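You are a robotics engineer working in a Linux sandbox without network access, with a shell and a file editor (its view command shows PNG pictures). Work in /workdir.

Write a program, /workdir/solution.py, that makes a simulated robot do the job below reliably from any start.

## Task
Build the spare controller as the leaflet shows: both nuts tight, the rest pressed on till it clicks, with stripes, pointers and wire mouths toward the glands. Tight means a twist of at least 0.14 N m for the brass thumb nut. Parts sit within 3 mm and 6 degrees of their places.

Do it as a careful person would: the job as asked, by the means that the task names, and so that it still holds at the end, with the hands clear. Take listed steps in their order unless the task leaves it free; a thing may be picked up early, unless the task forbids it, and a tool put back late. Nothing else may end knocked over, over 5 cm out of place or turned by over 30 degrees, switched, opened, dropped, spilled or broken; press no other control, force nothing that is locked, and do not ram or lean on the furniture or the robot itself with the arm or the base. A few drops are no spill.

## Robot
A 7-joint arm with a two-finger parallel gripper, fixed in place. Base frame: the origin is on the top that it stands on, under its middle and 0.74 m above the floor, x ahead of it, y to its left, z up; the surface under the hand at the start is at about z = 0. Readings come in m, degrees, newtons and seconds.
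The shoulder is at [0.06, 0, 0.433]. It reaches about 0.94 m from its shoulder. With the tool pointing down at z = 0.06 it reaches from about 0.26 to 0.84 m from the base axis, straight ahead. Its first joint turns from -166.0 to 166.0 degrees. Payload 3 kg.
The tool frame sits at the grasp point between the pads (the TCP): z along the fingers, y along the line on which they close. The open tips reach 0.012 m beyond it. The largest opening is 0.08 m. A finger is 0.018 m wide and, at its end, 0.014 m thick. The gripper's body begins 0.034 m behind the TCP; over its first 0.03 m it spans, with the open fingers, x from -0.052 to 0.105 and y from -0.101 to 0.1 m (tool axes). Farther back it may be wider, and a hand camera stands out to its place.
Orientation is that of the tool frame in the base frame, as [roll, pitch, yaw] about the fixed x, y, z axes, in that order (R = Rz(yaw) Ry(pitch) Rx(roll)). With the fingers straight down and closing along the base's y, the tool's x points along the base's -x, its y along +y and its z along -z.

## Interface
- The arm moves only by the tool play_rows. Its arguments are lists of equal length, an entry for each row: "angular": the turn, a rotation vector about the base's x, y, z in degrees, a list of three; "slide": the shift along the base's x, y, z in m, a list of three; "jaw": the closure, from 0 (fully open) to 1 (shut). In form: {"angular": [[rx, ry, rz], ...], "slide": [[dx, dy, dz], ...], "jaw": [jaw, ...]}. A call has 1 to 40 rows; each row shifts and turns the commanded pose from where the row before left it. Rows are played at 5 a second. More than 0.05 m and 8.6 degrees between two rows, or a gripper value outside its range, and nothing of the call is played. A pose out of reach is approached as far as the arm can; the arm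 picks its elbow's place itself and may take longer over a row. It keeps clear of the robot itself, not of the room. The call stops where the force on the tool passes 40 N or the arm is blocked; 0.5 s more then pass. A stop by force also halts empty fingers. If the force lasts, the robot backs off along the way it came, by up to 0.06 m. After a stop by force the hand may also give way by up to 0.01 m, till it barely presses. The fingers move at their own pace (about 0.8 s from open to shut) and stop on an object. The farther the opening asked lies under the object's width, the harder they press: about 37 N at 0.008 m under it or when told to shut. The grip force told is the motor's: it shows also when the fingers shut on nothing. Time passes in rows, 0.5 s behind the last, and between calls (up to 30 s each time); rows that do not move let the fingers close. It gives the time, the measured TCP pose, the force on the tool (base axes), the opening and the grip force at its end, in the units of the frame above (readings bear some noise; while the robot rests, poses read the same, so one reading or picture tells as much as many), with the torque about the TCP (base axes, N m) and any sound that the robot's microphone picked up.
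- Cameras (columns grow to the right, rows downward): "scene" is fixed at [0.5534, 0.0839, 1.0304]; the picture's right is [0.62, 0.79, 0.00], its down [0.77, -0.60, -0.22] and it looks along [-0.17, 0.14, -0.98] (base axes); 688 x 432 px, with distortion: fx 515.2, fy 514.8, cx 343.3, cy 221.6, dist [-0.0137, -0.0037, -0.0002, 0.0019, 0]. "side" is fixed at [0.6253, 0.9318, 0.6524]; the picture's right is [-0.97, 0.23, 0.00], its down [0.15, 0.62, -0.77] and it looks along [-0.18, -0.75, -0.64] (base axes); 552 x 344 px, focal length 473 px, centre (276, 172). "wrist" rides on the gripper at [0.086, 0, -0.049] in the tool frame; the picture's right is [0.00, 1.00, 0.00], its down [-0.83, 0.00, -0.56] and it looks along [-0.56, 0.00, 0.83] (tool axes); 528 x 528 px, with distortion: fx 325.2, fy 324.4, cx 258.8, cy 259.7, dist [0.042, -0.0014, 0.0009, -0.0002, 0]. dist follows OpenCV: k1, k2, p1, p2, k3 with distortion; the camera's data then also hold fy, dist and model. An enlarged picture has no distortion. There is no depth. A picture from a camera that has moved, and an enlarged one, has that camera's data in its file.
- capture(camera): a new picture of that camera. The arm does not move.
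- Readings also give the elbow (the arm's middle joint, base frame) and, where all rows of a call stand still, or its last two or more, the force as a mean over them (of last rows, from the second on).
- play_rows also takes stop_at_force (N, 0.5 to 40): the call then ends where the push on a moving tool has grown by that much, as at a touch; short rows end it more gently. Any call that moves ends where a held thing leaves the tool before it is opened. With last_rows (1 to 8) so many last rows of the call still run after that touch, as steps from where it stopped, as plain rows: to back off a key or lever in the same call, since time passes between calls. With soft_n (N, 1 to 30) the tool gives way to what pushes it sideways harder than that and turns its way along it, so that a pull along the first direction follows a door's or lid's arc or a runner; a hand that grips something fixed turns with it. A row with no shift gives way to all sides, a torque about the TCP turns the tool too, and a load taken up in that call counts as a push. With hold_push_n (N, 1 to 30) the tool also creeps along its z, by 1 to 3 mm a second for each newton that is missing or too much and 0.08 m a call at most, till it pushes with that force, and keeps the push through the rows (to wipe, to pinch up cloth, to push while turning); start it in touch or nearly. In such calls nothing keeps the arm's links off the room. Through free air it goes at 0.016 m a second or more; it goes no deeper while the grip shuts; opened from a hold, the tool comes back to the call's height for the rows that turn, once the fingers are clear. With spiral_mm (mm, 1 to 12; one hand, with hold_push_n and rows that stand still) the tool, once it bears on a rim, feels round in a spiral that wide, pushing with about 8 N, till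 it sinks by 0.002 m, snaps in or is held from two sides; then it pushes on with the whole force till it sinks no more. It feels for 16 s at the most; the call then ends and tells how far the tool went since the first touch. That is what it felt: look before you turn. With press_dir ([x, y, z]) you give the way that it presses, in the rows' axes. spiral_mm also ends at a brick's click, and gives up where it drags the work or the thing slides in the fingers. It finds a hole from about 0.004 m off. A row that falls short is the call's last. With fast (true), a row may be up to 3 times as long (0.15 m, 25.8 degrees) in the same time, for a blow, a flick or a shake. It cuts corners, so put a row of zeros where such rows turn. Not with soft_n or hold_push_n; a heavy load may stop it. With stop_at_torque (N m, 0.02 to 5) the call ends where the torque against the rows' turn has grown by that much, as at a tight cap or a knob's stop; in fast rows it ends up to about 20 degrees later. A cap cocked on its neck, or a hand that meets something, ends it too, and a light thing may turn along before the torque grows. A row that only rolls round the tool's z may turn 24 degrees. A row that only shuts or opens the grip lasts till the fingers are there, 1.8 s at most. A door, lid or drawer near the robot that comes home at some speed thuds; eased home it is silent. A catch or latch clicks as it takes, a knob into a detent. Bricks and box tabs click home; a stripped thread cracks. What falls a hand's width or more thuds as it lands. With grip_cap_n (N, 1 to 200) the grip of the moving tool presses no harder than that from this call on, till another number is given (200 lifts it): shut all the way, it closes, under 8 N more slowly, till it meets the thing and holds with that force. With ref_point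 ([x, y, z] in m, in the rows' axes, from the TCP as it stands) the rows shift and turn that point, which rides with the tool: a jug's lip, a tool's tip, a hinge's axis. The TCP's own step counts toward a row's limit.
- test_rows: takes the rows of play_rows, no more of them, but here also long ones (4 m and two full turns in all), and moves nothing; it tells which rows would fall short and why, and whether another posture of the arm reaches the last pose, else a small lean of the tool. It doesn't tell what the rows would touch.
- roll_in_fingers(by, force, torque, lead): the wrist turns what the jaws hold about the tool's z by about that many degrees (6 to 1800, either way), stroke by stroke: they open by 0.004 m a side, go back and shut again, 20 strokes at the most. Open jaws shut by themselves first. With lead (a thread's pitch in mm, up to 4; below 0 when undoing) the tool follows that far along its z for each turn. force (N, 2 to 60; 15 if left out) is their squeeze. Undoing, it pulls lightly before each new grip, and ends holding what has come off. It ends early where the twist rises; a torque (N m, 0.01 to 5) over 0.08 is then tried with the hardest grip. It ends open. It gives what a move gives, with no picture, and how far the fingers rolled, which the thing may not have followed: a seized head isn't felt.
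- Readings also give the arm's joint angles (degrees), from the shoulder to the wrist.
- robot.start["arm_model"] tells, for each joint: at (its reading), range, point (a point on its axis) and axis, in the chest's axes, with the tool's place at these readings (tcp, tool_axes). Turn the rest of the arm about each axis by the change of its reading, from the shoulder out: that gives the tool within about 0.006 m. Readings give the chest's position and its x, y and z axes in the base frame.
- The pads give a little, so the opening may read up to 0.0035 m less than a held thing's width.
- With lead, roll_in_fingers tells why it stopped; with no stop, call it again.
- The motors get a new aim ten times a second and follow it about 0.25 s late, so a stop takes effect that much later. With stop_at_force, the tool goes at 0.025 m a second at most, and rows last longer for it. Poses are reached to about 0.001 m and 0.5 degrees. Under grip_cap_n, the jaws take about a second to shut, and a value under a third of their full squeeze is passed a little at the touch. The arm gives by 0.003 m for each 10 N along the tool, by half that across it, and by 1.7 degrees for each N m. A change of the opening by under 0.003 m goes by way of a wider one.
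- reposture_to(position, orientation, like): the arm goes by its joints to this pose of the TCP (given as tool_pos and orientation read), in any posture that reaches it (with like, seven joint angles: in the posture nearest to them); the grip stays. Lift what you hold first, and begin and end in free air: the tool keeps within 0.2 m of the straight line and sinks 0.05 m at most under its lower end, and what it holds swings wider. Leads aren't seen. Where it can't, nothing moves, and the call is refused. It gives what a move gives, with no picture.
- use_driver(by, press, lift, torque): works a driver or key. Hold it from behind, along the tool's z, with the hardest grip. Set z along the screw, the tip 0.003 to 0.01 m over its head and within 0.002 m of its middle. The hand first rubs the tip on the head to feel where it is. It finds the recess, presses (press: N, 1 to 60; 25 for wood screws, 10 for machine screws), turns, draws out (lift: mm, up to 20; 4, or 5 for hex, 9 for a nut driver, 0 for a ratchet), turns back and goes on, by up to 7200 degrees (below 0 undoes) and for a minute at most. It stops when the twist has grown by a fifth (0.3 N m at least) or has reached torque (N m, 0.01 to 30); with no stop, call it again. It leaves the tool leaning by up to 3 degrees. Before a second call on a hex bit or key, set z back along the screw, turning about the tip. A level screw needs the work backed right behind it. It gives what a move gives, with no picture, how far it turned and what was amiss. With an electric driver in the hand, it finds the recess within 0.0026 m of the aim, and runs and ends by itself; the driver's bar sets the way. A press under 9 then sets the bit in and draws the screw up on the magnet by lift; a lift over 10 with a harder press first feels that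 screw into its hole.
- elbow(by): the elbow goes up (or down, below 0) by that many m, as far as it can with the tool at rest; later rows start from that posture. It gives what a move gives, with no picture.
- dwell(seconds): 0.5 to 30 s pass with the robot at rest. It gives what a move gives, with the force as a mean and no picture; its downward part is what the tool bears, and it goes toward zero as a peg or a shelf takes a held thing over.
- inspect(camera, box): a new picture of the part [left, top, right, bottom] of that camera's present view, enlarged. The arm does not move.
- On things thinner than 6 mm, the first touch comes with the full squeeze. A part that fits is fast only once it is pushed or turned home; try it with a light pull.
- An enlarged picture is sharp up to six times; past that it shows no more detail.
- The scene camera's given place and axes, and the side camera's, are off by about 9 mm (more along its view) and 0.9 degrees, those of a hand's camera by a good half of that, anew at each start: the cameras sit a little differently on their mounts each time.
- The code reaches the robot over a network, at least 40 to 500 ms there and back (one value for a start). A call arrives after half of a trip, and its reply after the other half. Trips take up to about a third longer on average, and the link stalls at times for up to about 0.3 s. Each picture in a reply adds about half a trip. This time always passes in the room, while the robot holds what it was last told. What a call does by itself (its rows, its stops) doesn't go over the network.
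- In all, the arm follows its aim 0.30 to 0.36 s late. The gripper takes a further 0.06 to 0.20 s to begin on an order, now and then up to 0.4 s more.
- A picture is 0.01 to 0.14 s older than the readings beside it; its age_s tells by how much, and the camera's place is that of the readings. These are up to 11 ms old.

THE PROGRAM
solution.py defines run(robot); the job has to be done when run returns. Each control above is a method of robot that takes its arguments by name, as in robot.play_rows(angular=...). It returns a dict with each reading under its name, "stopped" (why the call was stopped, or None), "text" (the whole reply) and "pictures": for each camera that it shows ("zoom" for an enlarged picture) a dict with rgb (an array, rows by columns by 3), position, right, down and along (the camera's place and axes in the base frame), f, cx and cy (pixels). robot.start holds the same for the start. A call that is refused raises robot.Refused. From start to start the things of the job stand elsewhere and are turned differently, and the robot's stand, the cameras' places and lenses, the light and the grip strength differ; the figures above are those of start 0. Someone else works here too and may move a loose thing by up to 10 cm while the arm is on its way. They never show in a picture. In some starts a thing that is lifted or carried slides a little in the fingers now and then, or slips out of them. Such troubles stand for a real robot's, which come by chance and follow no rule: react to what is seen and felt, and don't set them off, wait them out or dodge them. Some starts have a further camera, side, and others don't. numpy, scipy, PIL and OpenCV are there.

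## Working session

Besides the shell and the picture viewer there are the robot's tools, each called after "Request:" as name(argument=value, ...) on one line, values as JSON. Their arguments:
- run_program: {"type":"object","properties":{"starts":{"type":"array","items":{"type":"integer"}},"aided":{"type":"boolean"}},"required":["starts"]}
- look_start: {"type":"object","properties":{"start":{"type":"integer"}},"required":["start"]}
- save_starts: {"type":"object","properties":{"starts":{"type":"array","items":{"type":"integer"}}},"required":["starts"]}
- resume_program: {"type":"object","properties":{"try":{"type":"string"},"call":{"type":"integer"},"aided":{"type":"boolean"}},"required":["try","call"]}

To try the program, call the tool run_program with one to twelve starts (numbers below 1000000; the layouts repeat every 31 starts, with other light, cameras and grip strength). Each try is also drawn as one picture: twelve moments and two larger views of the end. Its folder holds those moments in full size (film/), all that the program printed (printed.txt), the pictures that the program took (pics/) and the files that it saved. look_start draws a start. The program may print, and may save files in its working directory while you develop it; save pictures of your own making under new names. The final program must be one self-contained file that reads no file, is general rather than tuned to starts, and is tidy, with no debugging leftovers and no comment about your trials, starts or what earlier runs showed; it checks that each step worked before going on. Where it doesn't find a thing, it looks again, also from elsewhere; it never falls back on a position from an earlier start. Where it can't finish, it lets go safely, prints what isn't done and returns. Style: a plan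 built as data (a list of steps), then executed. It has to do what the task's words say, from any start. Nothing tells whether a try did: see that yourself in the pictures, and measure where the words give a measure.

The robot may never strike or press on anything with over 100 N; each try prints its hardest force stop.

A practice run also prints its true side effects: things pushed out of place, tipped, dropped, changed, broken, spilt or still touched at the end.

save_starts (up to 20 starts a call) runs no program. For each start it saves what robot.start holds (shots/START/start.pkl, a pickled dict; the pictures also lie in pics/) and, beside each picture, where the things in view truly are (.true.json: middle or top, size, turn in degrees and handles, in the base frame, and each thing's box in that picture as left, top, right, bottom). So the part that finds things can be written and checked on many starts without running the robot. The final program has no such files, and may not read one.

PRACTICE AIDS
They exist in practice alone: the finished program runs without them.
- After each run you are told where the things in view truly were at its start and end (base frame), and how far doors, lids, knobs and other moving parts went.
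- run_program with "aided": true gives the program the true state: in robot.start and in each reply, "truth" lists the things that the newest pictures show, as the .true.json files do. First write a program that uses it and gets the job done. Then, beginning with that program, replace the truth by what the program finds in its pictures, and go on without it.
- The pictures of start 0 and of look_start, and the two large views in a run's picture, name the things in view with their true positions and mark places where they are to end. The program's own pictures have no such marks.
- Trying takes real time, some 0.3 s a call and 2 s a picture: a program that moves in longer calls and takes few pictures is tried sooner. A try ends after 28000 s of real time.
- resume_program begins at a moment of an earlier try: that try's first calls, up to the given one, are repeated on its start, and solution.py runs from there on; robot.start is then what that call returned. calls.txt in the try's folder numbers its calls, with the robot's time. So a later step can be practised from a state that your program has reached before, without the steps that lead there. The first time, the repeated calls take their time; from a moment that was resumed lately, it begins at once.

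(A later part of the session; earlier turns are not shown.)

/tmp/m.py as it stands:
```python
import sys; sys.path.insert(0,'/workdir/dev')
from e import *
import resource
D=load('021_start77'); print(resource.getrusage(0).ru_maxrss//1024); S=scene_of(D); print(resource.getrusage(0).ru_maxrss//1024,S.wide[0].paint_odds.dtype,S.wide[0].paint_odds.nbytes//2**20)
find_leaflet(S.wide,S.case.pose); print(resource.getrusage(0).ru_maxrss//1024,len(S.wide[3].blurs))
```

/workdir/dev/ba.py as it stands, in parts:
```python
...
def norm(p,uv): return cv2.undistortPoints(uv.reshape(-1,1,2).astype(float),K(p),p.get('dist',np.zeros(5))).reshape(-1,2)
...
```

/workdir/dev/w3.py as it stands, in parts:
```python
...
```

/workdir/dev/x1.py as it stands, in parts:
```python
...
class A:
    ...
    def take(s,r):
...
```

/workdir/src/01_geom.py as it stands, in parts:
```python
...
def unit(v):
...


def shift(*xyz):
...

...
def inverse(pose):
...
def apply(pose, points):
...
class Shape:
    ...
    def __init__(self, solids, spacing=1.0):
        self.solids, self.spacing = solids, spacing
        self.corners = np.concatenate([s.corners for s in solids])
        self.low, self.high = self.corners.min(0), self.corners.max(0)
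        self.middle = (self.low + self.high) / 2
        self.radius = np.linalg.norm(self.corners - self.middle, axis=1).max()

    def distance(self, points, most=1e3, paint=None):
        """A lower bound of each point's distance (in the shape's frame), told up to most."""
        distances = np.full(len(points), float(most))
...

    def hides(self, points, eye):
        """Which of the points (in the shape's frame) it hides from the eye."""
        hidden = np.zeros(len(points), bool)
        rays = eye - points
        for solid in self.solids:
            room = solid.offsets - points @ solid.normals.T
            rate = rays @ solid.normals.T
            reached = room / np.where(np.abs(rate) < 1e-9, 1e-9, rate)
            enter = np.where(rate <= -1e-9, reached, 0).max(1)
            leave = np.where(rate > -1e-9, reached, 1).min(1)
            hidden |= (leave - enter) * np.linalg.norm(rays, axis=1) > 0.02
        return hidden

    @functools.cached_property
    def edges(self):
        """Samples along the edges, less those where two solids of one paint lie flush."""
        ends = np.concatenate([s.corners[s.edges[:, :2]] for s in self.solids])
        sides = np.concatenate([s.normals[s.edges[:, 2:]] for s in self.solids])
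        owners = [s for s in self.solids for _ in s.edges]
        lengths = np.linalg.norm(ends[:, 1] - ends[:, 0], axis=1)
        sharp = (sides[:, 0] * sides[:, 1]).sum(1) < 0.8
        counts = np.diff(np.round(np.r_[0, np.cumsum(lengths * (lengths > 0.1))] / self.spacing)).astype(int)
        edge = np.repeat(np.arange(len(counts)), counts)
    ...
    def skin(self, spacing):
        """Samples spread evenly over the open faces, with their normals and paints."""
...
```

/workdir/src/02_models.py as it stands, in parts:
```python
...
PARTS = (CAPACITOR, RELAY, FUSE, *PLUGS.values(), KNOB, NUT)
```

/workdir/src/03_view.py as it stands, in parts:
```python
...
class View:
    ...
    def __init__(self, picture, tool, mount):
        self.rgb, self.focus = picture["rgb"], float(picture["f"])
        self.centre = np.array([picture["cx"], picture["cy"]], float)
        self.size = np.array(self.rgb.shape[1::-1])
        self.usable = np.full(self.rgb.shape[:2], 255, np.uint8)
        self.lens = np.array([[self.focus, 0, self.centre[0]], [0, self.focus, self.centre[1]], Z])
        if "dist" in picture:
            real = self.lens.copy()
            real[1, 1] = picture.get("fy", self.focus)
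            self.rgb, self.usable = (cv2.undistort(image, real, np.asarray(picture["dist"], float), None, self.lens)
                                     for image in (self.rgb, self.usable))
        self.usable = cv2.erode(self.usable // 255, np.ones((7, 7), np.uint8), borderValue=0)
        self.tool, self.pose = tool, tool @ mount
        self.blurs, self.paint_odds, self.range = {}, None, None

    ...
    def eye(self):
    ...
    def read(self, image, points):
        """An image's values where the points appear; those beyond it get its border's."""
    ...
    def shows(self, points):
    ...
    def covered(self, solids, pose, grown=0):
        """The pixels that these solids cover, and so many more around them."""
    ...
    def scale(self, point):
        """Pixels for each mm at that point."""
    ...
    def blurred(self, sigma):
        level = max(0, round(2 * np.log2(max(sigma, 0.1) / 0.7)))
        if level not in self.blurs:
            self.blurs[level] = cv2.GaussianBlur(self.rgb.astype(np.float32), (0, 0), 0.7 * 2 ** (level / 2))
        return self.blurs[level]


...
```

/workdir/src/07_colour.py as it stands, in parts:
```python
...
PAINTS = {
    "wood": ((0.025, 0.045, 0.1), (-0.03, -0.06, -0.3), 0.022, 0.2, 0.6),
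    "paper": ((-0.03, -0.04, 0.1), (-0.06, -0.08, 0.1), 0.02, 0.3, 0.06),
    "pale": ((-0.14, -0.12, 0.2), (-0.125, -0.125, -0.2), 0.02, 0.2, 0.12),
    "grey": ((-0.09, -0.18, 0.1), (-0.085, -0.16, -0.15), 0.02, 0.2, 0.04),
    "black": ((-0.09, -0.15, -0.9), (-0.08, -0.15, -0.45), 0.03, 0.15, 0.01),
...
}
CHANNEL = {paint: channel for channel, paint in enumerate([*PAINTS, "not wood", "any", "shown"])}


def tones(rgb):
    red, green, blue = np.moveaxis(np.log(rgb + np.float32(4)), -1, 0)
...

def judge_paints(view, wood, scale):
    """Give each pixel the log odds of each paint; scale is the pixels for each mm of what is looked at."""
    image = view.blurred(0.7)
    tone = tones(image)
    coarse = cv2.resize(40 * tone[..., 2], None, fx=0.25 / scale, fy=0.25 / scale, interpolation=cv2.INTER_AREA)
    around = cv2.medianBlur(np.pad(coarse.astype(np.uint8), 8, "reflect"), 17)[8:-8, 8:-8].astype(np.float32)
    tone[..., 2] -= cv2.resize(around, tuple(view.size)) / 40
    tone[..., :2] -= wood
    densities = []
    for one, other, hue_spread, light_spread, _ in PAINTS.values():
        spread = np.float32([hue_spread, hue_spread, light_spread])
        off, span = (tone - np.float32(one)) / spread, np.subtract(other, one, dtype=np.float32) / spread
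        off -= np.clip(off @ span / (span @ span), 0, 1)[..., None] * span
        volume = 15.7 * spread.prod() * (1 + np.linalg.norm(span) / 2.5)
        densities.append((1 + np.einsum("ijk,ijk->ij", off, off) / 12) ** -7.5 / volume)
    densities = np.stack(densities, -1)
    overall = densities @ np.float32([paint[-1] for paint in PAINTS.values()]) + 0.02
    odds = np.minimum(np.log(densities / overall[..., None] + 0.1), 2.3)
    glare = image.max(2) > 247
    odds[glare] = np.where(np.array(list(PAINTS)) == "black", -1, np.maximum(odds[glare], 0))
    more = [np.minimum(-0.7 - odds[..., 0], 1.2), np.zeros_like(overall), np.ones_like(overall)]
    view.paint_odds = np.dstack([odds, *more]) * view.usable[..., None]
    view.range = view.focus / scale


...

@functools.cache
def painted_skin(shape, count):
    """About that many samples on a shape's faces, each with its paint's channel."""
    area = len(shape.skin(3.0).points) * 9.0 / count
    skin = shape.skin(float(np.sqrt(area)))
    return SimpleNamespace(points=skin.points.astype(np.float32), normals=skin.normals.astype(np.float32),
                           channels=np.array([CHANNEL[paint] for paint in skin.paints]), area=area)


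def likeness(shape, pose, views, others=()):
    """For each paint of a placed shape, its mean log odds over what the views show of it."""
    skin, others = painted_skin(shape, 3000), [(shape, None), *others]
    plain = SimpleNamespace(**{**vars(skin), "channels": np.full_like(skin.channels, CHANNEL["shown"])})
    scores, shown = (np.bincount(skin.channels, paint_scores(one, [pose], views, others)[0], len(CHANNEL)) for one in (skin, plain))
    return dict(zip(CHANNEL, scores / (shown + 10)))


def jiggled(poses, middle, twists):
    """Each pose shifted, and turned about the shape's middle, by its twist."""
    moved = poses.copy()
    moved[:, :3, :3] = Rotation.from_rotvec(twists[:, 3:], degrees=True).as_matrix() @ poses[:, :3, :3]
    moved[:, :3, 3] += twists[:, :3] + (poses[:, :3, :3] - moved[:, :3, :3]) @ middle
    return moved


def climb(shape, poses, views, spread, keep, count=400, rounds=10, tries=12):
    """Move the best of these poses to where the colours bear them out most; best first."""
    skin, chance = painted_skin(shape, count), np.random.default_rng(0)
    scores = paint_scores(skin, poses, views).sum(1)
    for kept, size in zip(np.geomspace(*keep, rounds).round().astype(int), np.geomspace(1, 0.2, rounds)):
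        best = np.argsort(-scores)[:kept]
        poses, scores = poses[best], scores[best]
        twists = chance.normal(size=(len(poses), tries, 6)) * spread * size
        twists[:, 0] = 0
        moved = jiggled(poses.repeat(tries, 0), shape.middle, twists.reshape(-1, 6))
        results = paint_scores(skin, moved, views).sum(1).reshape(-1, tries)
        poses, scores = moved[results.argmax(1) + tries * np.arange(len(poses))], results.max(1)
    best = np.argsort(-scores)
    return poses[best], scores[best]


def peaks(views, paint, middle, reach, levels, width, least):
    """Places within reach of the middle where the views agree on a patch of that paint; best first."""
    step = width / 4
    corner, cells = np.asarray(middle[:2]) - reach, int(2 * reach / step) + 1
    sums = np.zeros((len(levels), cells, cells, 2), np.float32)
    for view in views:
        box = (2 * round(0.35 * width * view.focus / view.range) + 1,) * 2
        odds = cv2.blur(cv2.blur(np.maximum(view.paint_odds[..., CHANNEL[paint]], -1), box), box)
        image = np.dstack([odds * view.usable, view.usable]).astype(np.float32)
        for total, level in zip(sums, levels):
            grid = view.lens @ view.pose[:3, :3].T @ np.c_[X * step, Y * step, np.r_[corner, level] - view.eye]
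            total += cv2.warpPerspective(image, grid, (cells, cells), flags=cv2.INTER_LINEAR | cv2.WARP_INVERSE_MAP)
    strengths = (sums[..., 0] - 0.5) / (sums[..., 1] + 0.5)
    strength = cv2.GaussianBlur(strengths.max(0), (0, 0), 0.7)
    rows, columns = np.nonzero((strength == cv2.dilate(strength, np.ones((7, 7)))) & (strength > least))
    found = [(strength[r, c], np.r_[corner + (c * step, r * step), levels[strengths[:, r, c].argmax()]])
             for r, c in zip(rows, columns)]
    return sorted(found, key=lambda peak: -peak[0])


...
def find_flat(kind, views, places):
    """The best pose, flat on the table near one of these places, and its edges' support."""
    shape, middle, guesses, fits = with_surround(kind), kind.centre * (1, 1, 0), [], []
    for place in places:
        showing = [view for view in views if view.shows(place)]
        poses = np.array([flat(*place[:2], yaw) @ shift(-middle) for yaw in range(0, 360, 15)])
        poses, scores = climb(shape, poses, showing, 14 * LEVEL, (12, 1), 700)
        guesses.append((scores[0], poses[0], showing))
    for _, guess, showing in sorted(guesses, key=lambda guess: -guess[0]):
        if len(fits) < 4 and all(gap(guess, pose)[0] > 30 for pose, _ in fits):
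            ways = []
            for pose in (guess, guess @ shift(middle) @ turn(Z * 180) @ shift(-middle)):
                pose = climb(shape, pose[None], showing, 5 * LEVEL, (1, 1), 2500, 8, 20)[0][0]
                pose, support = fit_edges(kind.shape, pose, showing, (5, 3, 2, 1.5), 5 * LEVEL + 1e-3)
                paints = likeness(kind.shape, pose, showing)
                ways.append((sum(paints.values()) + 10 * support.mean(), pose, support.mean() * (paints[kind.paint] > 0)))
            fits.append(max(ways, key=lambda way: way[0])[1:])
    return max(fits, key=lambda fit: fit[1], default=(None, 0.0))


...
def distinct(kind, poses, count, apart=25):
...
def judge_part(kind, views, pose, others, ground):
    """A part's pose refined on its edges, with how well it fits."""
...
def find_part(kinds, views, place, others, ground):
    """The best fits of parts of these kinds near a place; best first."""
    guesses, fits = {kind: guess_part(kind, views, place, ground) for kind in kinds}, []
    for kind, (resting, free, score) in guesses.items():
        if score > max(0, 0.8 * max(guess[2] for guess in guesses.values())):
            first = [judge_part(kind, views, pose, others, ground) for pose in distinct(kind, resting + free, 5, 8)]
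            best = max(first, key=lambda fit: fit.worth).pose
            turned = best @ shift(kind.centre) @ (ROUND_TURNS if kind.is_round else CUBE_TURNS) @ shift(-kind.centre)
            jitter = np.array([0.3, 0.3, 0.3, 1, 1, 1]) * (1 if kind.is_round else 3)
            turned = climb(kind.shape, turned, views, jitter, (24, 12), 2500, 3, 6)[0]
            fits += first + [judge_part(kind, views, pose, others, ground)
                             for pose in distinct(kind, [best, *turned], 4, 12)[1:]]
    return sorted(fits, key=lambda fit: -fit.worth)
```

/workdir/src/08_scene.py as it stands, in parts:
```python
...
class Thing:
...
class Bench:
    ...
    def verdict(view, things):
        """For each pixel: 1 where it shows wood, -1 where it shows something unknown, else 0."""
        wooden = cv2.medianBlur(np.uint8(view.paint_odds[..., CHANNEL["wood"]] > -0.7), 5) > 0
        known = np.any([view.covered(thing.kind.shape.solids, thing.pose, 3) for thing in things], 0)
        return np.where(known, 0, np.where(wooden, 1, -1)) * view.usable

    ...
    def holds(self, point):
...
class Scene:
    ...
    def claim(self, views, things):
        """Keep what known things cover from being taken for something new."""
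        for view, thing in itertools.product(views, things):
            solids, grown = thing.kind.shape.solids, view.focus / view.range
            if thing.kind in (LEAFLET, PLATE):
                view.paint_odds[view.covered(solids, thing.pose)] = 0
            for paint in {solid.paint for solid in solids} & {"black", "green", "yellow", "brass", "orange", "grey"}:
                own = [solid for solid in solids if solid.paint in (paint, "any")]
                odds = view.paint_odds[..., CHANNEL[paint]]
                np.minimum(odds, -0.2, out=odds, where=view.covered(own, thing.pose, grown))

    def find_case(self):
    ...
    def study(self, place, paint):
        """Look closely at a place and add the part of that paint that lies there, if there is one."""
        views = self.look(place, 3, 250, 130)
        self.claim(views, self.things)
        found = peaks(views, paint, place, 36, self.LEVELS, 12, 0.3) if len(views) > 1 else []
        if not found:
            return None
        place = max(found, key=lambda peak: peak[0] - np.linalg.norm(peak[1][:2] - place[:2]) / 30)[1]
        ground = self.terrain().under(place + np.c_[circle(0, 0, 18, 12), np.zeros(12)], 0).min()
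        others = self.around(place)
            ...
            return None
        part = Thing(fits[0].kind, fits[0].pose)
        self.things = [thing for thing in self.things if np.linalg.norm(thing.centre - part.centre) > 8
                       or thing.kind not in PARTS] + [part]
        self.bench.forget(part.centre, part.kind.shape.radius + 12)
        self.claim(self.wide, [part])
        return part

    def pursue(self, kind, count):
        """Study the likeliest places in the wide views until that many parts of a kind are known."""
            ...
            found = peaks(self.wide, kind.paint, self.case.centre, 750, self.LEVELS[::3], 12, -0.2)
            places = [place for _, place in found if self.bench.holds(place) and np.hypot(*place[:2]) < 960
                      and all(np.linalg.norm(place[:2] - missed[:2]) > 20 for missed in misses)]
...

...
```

View /tmp/a.png

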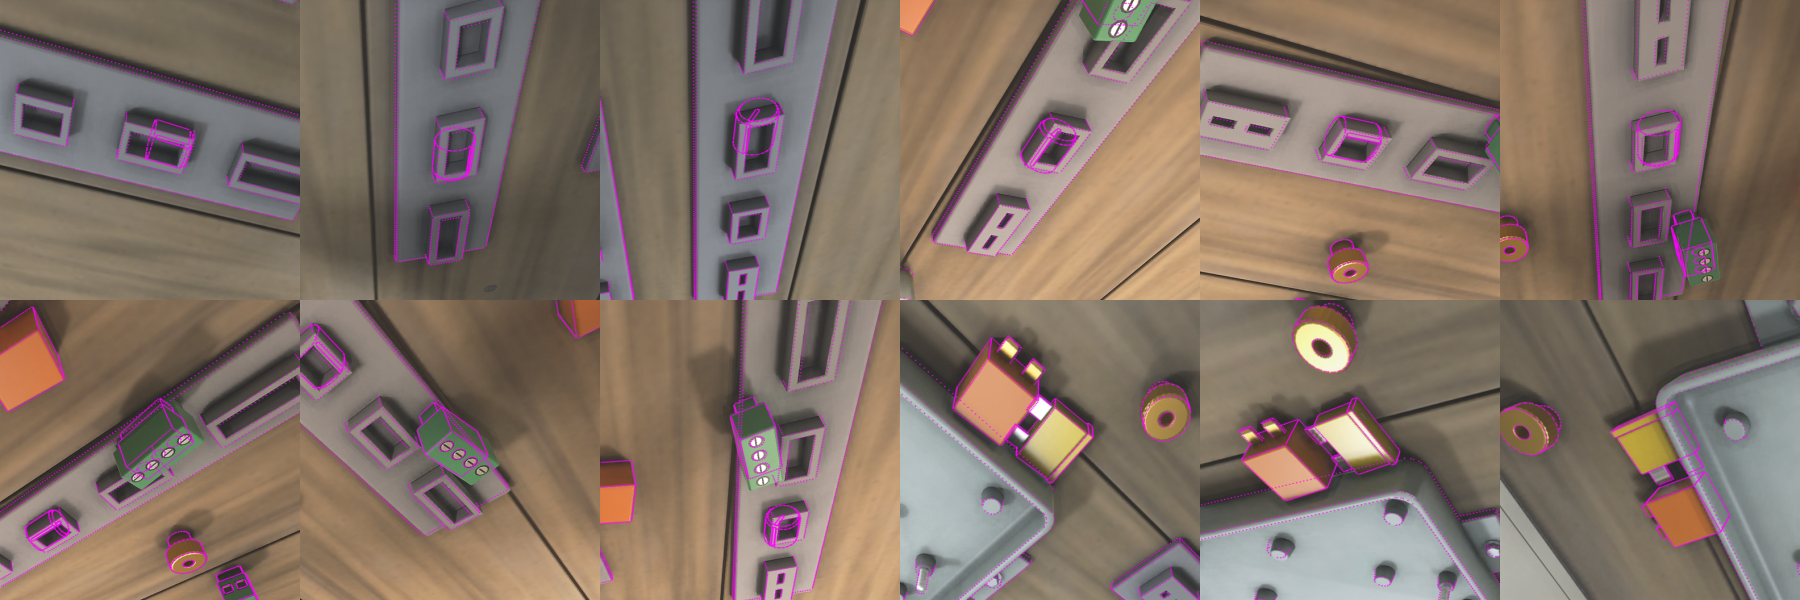

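```bash
cd /workdir; python - <<'E'
p='/workdir/src/01_geom.py'; s=open(p).read()
a=s.index('    def hides('); b=s.index('    @functools.cached_property\n    def edges')
s=s[:a]+'''    def hides(self, points, eye):
        """Which of the points (in the shape's frame) it hides from the eye."""
        hidden, rays = np.zeros(len(points), bool), eye - points
        lengths, offs = np.linalg.norm(rays, axis=1), eye - self.middles
        passes = (offs ** 2).sum(1, keepdims=True) - (offs @ rays.T / lengths) ** 2 < self.radii[:, None] ** 2
        for solid, passing in zip(self.solids, passes):
            near = np.flatnonzero(passing & ~hidden)
            if len(near):
                room, rate = solid.offsets[:, None] - solid.normals @ points[near].T, solid.normals @ rays[near].T
                reached = room / np.where(np.abs(rate) < 1e-9, 1e-9, rate)
                enter = np.where(rate <= -1e-9, reached, 0).max(0)
                leave = np.where(rate > -1e-9, reached, 1).min(0)
                hidden[near] = (leave - enter) * lengths[near] > 0.02
        return hidden

'''+s[b:]
s=s.replace('''        self.radius = np.linalg.norm(self.corners - self.middle, axis=1).max()
''','''        self.radius = np.linalg.norm(self.corners - self.middle, axis=1).max()
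        self.middles = np.array([s.corners.mean(0) for s in solids])
        self.radii = np.array([np.linalg.norm(s.corners - s.corners.mean(0), axis=1).max() for s in solids])
''')
open(p,'w').write(s)

p='/workdir/src/03_view.py'; s=open(p).read()
s=s.replace("self.blurs, self.paint_odds, self.range = {}, None, None","self.paint_odds = self.range = None")
s=s.replace('''        level = max(0, round(2 * np.log2(max(sigma, 0.1) / 0.7)))
        if level not in self.blurs:
            self.blurs[level] = cv2.GaussianBlur(self.rgb.astype(np.float32), (0, 0), 0.7 * 2 ** (level / 2))
        return self.blurs[level]
''','''        return self.blur_level(max(0, round(2 * np.log2(max(sigma, 0.1) / 0.7))))

    @functools.lru_cache(12)
    def blur_level(self, level):
        return cv2.GaussianBlur(self.rgb.astype(np.float32), (0, 0), 0.7 * 2 ** (level / 2))
''')
open(p,'w').write(s)

p='/workdir/src/07_colour.py'; s=open(p).read()
a=s.index('def judge_paints('); b=s.index('@functools.cache\ndef painted_skin')
s=s[:a]+'''@functools.cache
def odds_table():
    """For each step of tone, the log odds of each channel."""
    table = np.zeros((*TONE_COUNTS, len(CHANNEL)), np.int8)
    for sheet, red in zip(table, range(TONE_COUNTS[0])):
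        tone, densities = np.dstack([np.full(TONE_COUNTS[1:], red), *np.indices(TONE_COUNTS[1:])]) * TONE_STEP + TONE_LOW, []
        for one, other, hue_spread, light_spread, _ in PAINTS.values():
            spread = np.array([hue_spread, hue_spread, light_spread])
            off, span = (tone - one) / spread, np.subtract(other, one) / spread
            off -= np.clip(off @ span / (span @ span), 0, 1)[..., None] * span
            volume = 15.7 * spread.prod() * (1 + np.linalg.norm(span) / 2.5)
            densities.append((1 + (off ** 2).sum(2) / 12) ** -7.5 / volume)
        overall = np.dstack(densities) @ [paint[-1] for paint in PAINTS.values()] + 0.02
        odds = np.minimum(np.log(np.dstack(densities) / overall[..., None] + 0.1), 2.3)
        sheet[:] = np.round(ODDS * np.dstack([odds, np.minimum(-0.7 - odds[..., 0], 1.2), 0 * overall, overall > 0]))
    return table


def judge_paints(view, wood, scale):
    """Give each pixel the log odds of each paint; scale is the pixels for each mm of what is looked at."""
    image = view.blurred(0.7)
    tone = tones(image)
    coarse = cv2.resize(40 * tone[..., 2], None, fx=0.25 / scale, fy=0.25 / scale, interpolation=cv2.INTER_AREA)
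    around = cv2.medianBlur(np.pad(coarse.astype(np.uint8), 8, "reflect"), 17)[8:-8, 8:-8].astype(np.float32)
    tone[..., 2] -= cv2.resize(around, tuple(view.size)) / 40
    steps = np.clip((tone - np.r_[wood, 0] - TONE_LOW) / TONE_STEP + 0.5, 0, np.subtract(TONE_COUNTS, 1)).astype(int)
    odds = odds_table()[steps[..., 0], steps[..., 1], steps[..., 2]]
    glare = (image > 247).any(2)
    odds[glare, :len(PAINTS)] = np.maximum(odds[glare, :len(PAINTS)], 0)
    odds[glare, CHANNEL["black"]], odds[glare, CHANNEL["not wood"]] = -ODDS, 0
    odds[view.usable == 0] = 0
    view.paint_odds, view.range = odds, view.focus / scale


def paint_scores(skin, poses, views, others=()):
    """How well the views' colours bear out a shape at each pose, for each of its samples.

    What the others (placed shapes) hide from a view doesn't count."""
    poses = np.asarray(poses)
    scores = np.zeros((len(poses), len(skin.points)), np.float32)
    points = np.float32(np.c_[skin.points, np.ones(len(skin.points))].T)
    for view in views:
        eyes = np.einsum("nji,nj->ni", poses[:, :3, :3], view.eye - poses[:, :3, 3])
        facing = np.maximum(0, np.float32(unit(eyes - skin.points.mean(0))) @ skin.normals.T)
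        for (shape, place), n in itertools.product(others, range(len(poses))):
            back, front = inverse(place), np.flatnonzero(facing[n])
            lifted = apply(back @ poses[n], skin.points[front] + 0.2 * skin.normals[front])
            facing[n, front] *= ~shape.hides(lifted, apply(back, view.eye))
        cameras = np.float32(view.lens @ (inverse(view.pose) @ poses)[:, :3]).transpose(1, 0, 2)
        across, down, depth = (cameras.reshape(-1, 4) @ points).reshape(3, len(poses), -1)
        near = 1 / np.maximum(depth, 1)
        columns, rows = (np.clip(one * near + 0.5, 0, int(most) - 1).astype(np.int32) for one, most in zip((across, down), view.size))
        odds = view.paint_odds.take((rows * int(view.size[0]) + columns) * len(CHANNEL) + skin.channels)
        scores += facing * np.minimum(np.float32(view.range) * near, 1.3) ** 2 * odds
    return scores * (skin.area / ODDS / len(views))


'''+s[b:]
s=s.replace('''"any", "shown"])}
''','''"any", "shown"])}
TONE_LOW, TONE_STEP, TONE_COUNTS = np.array([-0.9, -0.7, -1.6]), np.array([0.01, 0.0125, 0.1]), (160, 180, 30)
ODDS = 50  # log odds are kept as whole numbers, that many to the unit
''')
s=s.replace("channels=np.array([CHANNEL[paint] for paint in skin.paints])","channels=np.int32([CHANNEL[paint] for paint in skin.paints])")
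s=s.replace("painted_skin(shape, 3000), [(shape, None), *others]","painted_skin(shape, 3000), [(shape, pose), *others]")
s=s.replace("[(shape, None), *others]","[(shape, pose), *others]")
s=s.replace("np.maximum(view.paint_odds[..., CHANNEL[paint]], -1), box)","np.maximum(view.paint_odds[..., CHANNEL[paint]] / np.float32(ODDS), -1), box)")
s=s.replace('''                             for pose in distinct(kind, [best, *turned], 4, 12)[1:]]
''','''                             for pose in distinct(kind, [best, *turned], 4, 12)[1:]]
    for best in sorted(fits, key=lambda fit: -fit.worth)[:1]:
        longer = [(kind, (kind.size[0] - best.kind.size[0]) / 2) for kind in kinds if kind.size[1:] == best.kind.size[1:]]
        fits += [judge_part(kind, views, best.pose @ shift(side * by, 0, 0), others, ground)
                 for kind, by in longer if by for side in (-1, 1)]
''')
s=s.replace('''            showing = [view for view in views if view.shows(place)]''','''XX''')
s=s.replace('''        showing = [view for view in views if view.shows(place)]''','''        showing = sorted((view for view in views if view.shows(place)), key=lambda view: -view.scale(place))[:6]''')
open(p,'w').write(s)

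p='/workdir/src/08_scene.py'; s=open(p).read()
s=s.replace('''CHANNEL["wood"]] > -0.7)''','''CHANNEL["wood"]] > -0.7 * ODDS)''')
s=s.replace('''            for paint in {solid.paint for solid in solids} & {"black", "green", "yellow", "brass", "orange", "grey"}:
                own = [solid for solid in solids if solid.paint in (paint, "any")]
                odds = view.paint_odds[..., CHANNEL[paint]]
                np.minimum(odds, -0.2, out=odds, where=view.covered(own, thing.pose, grown))
''','''            for paint in ("black", "green", "yellow", "brass", "orange", "grey"):
                own = [solid for solid in solids if solid.paint == paint or (solid.paint, paint) == ("any", "black")]
                if own:
                    odds = view.paint_odds[..., CHANNEL[paint]]
                    np.minimum(odds, -ODDS // 5, out=odds, where=view.covered(own, thing.pose, grown))
''')
s=s.replace('''        part = Thing(fits[0].kind, fits[0].pose)
''','''        part = Thing(fits[0].kind, fits[0].pose)
        if any(thing.kind.shape.distance(apply(inverse(thing.pose), [part.centre]))[0] < 2
               for thing in self.things if thing.kind not in PARTS):
            return None
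''')
s=s.replace('''places = [place for _, place in found if self.bench.holds(place) and np.hypot(*place[:2]) < 960''','''places = [place for _, place in found if self.bench.holds(place) and np.hypot(*place[:2]) < 960''')
s=s.replace('''    strengths = (sums[..., 0] - 0.5) / (sums[..., 1] + 0.5)''','''XX''')
open(p,'w').write(s)
E
python dev/w5.py | cut -c1-250 | grep -v '^$' | head -14; python /tmp/m.py 2>&1 | head -3;  python dev/w3.py 021_start75 | cut -c1-200;  python dev/w3.py 021_start77 | cut -c1-200; python dev/w3.py 021_start81 | cut -c1-200
```

```text
views 5.9; case 2.5; leaflet 3.9; calib 1.9; judge 1.1; claim 0.1; circuit board 5.0; long holder 5.1; short holder 4.1; peaks 1.2; study 3.5; study 3.3; look 0.8; 
         3096034 function calls (3095537 primitive calls) in 38.336 seconds
   Ordered by: internal time
   List reduced from 487 to 12 due to restriction <12>
   ncalls  tottime  percall  cumtime  percall filename:lineno(function)
      880    3.383    0.004    8.284    0.009 /workdir/src/07_colour.py:75(paint_scores)
    11313    3.276    0.000    3.300    0.000 /workdir/src/03_view.py:34(project)
    88002    2.892    0.000    2.892    0.000 {method 'reduce' of 'numpy.ufunc' objects}
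     1810    2.860    0.002    3.786    0.002 /workdir/src/01_geom.py:145(hides)
       46    1.667    0.036    4.591    0.100 /workdir/src/07_colour.py:59(judge_paints)
     1060    1.341    0.001   12.158    0.011 /workdir/src/03_view.py:87(__init__)
     3193    1.252    0.000    1.252    0.000 {method 'take' of 'numpy.ndarray' objects}
        1    1.090    1.090    1.693    1.693 /workdir/src/07_colour.py:41(odds_table)
117
376 int8 3
Traceback (most recent call last):
black 4 ['1.74*', '1.71*', '0.84*', '0.80*', '0.73[-208 -517   40]', '0.72[-157 -445   49]', '0.63[ -94 -505    4]', '0.61[-136  884    4]', '0.59[-121  845   40]']
brass 2 ['1.91*', '1.90*', '0.35[545  32   4]', '-0.05[575 -91   4]', '-0.05[575 -88   4]', '-0.05[578 -88   4]', '-0.05[581 -88   4]', '-0.05[575 -85   4]', '-0.05[578 -85   4]']
green 3 ['2.04*', '1.83*', '1.55*', '-0.05[575 -91   4]', '-0.05[575 -88   4]', '-0.05[578 -88   4]', '-0.05[581 -88   4]', '-0.05[575 -85   4]', '-0.05[578 -85   4]']
yellow 1 ['1.91*', '0.44[653 113  13]', '0.25[569  -7  13]', '-0.05[575 -91   4]', '-0.05[575 -88   4]', '-0.05[578 -88   4]', '-0.05[581 -88   4]', '-0.05[575 -85   4]', '-0.05[578 -85   4]']
orange 1 ['2.13*', '-0.05[575 -91   4]', '-0.05[575 -88   4]', '-0.05[578 -88   4]', '-0.05[581 -88   4]', '-0.05[575 -85   4]', '-0.05[578 -85   4]', '-0.05[581 -85   4]', '-0.05[584 -85   4]']
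black 4 ['2.13*', '1.81*', '1.31*', '1.12[  -2 -318   22]', '1.03*', '0.69[568 171  22]', '0.68[-158 -513   40]', '0.59[-209 -582   40]', '0.58[-143 -510   13]']
brass 2 ['1.75*', '0.75*', '0.10[391 -90  13]', '-0.05[ 559 -171    4]', '-0.05[ 562 -168    4]', '-0.05[ 565 -168    4]', '-0.05[ 565 -165    4]', '-0.05[ 568 -165    4]', '-0.05[ 571 -165    4]']
green 3 ['2.00*', '1.91*', '1.60*', '-0.05[ 559 -171    4]', '-0.05[ 562 -168    4]', '-0.05[ 565 -168    4]', '-0.05[ 565 -165    4]', '-0.05[ 568 -165    4]', '-0.05[ 571 -165    4]']
yellow 1 ['2.04*', '0.38[268   9  13]', '0.20[754 234  13]', '-0.05[ 559 -171    4]', '-0.05[ 562 -168    4]', '-0.05[ 565 -168    4]', '-0.05[ 565 -165    4]', '-0.05[ 568 -165    4]', '-0.05[ 571 -1
orange 1 ['1.98*', '-0.05[ 559 -171    4]', '-0.05[ 562 -168    4]', '-0.05[ 565 -168    4]', '-0.05[ 565 -165    4]', '-0.05[ 568 -165    4]', '-0.05[ 571 -165    4]', '-0.05[ 565 -162    4]', '-0.05
black 4 ['1.62*', '1.21*', '1.19*', '1.05[-192 -789   22]', '1.05[-198 -804    4]', '1.05[-183 -774   40]', '0.94*', '0.22[ 624 -660   22]', '0.22[ 597 -654   40]']
brass 2 ['1.84*', '1.84*', '0.45[ 120 -435    4]', '0.34[  99 -444    4]', '0.21[ 333 -756    4]', '-0.05[ 465 -264    4]', '-0.05[ 468 -312   13]', '-0.05[ 468 -309   13]', '-0.05[ 471 -309    4]']
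green 3 ['2.01*', '1.94*', '1.93*', '-0.05[ 465 -264    4]', '-0.05[ 468 -312   13]', '-0.05[ 468 -309   13]', '-0.05[ 471 -309    4]', '-0.05[ 468 -306   13]', '-0.05[ 471 -306    4]']
yellow 1 ['1.37*', '0.46[ 363 -384   22]', '0.33[ 357 -159   13]', '-0.05[ 465 -264    4]', '-0.05[ 468 -312   13]', '-0.05[ 468 -309   13]', '-0.05[ 471 -309    4]', '-0.05[ 468 -306   13]', '-0.05[ 
orange 1 ['2.08*', '-0.05[ 465 -264    4]', '-0.05[ 468 -312   13]', '-0.05[ 468 -309   13]', '-0.05[ 471 -309    4]', '-0.05[ 468 -306   13]', '-0.05[ 471 -306    4]', '-0.05[ 474 -306    4]', '-0.05
```

```bash
cd /workdir && ls && ls src dev && wc -l src/*.py && cat mk && free -m
```

```text
dev
mk
pics
runs
shots
solution.py
src
start0
tab.py
dev:
M0.npy
M0t.npy
ba.py
c1.py
c2.py
d.py
e.py
hook.py
k1.py
m1.py
m2.py
m3.py
m4.py
mont.py
mount0.npy
o1.py
p1.py
q1.py
q2.py
s1.py
s2.py
st.py
t1.py
tools.py
v1.py
v10.py
v11.py
v12.py
v2.py
v3.py
v4.py
v5.py
v6.py
v7.py
v8.py
v9.py
w1.py
w2.py
w3.py
w4.py
w5.py
w6.py
x0.py
x1.py

src:
01_geom.py
02_models.py
03_view.py
04_world.py
05_kinematics.py
06_arm.py
07_colour.py
08_scene.py
  212 src/01_geom.py
  116 src/02_models.py
  178 src/03_view.py
   60 src/04_world.py
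   72 src/05_kinematics.py
  109 src/06_arm.py
  293 src/07_colour.py
  252 src/08_scene.py
 1292 total
#!/bin/sh
cat src/*.py "$@" > solution.py
               total        used        free      shared  buff/cache   available
Mem:            3987         391        3359          13         484        3595
Swap:              0           0           0
```

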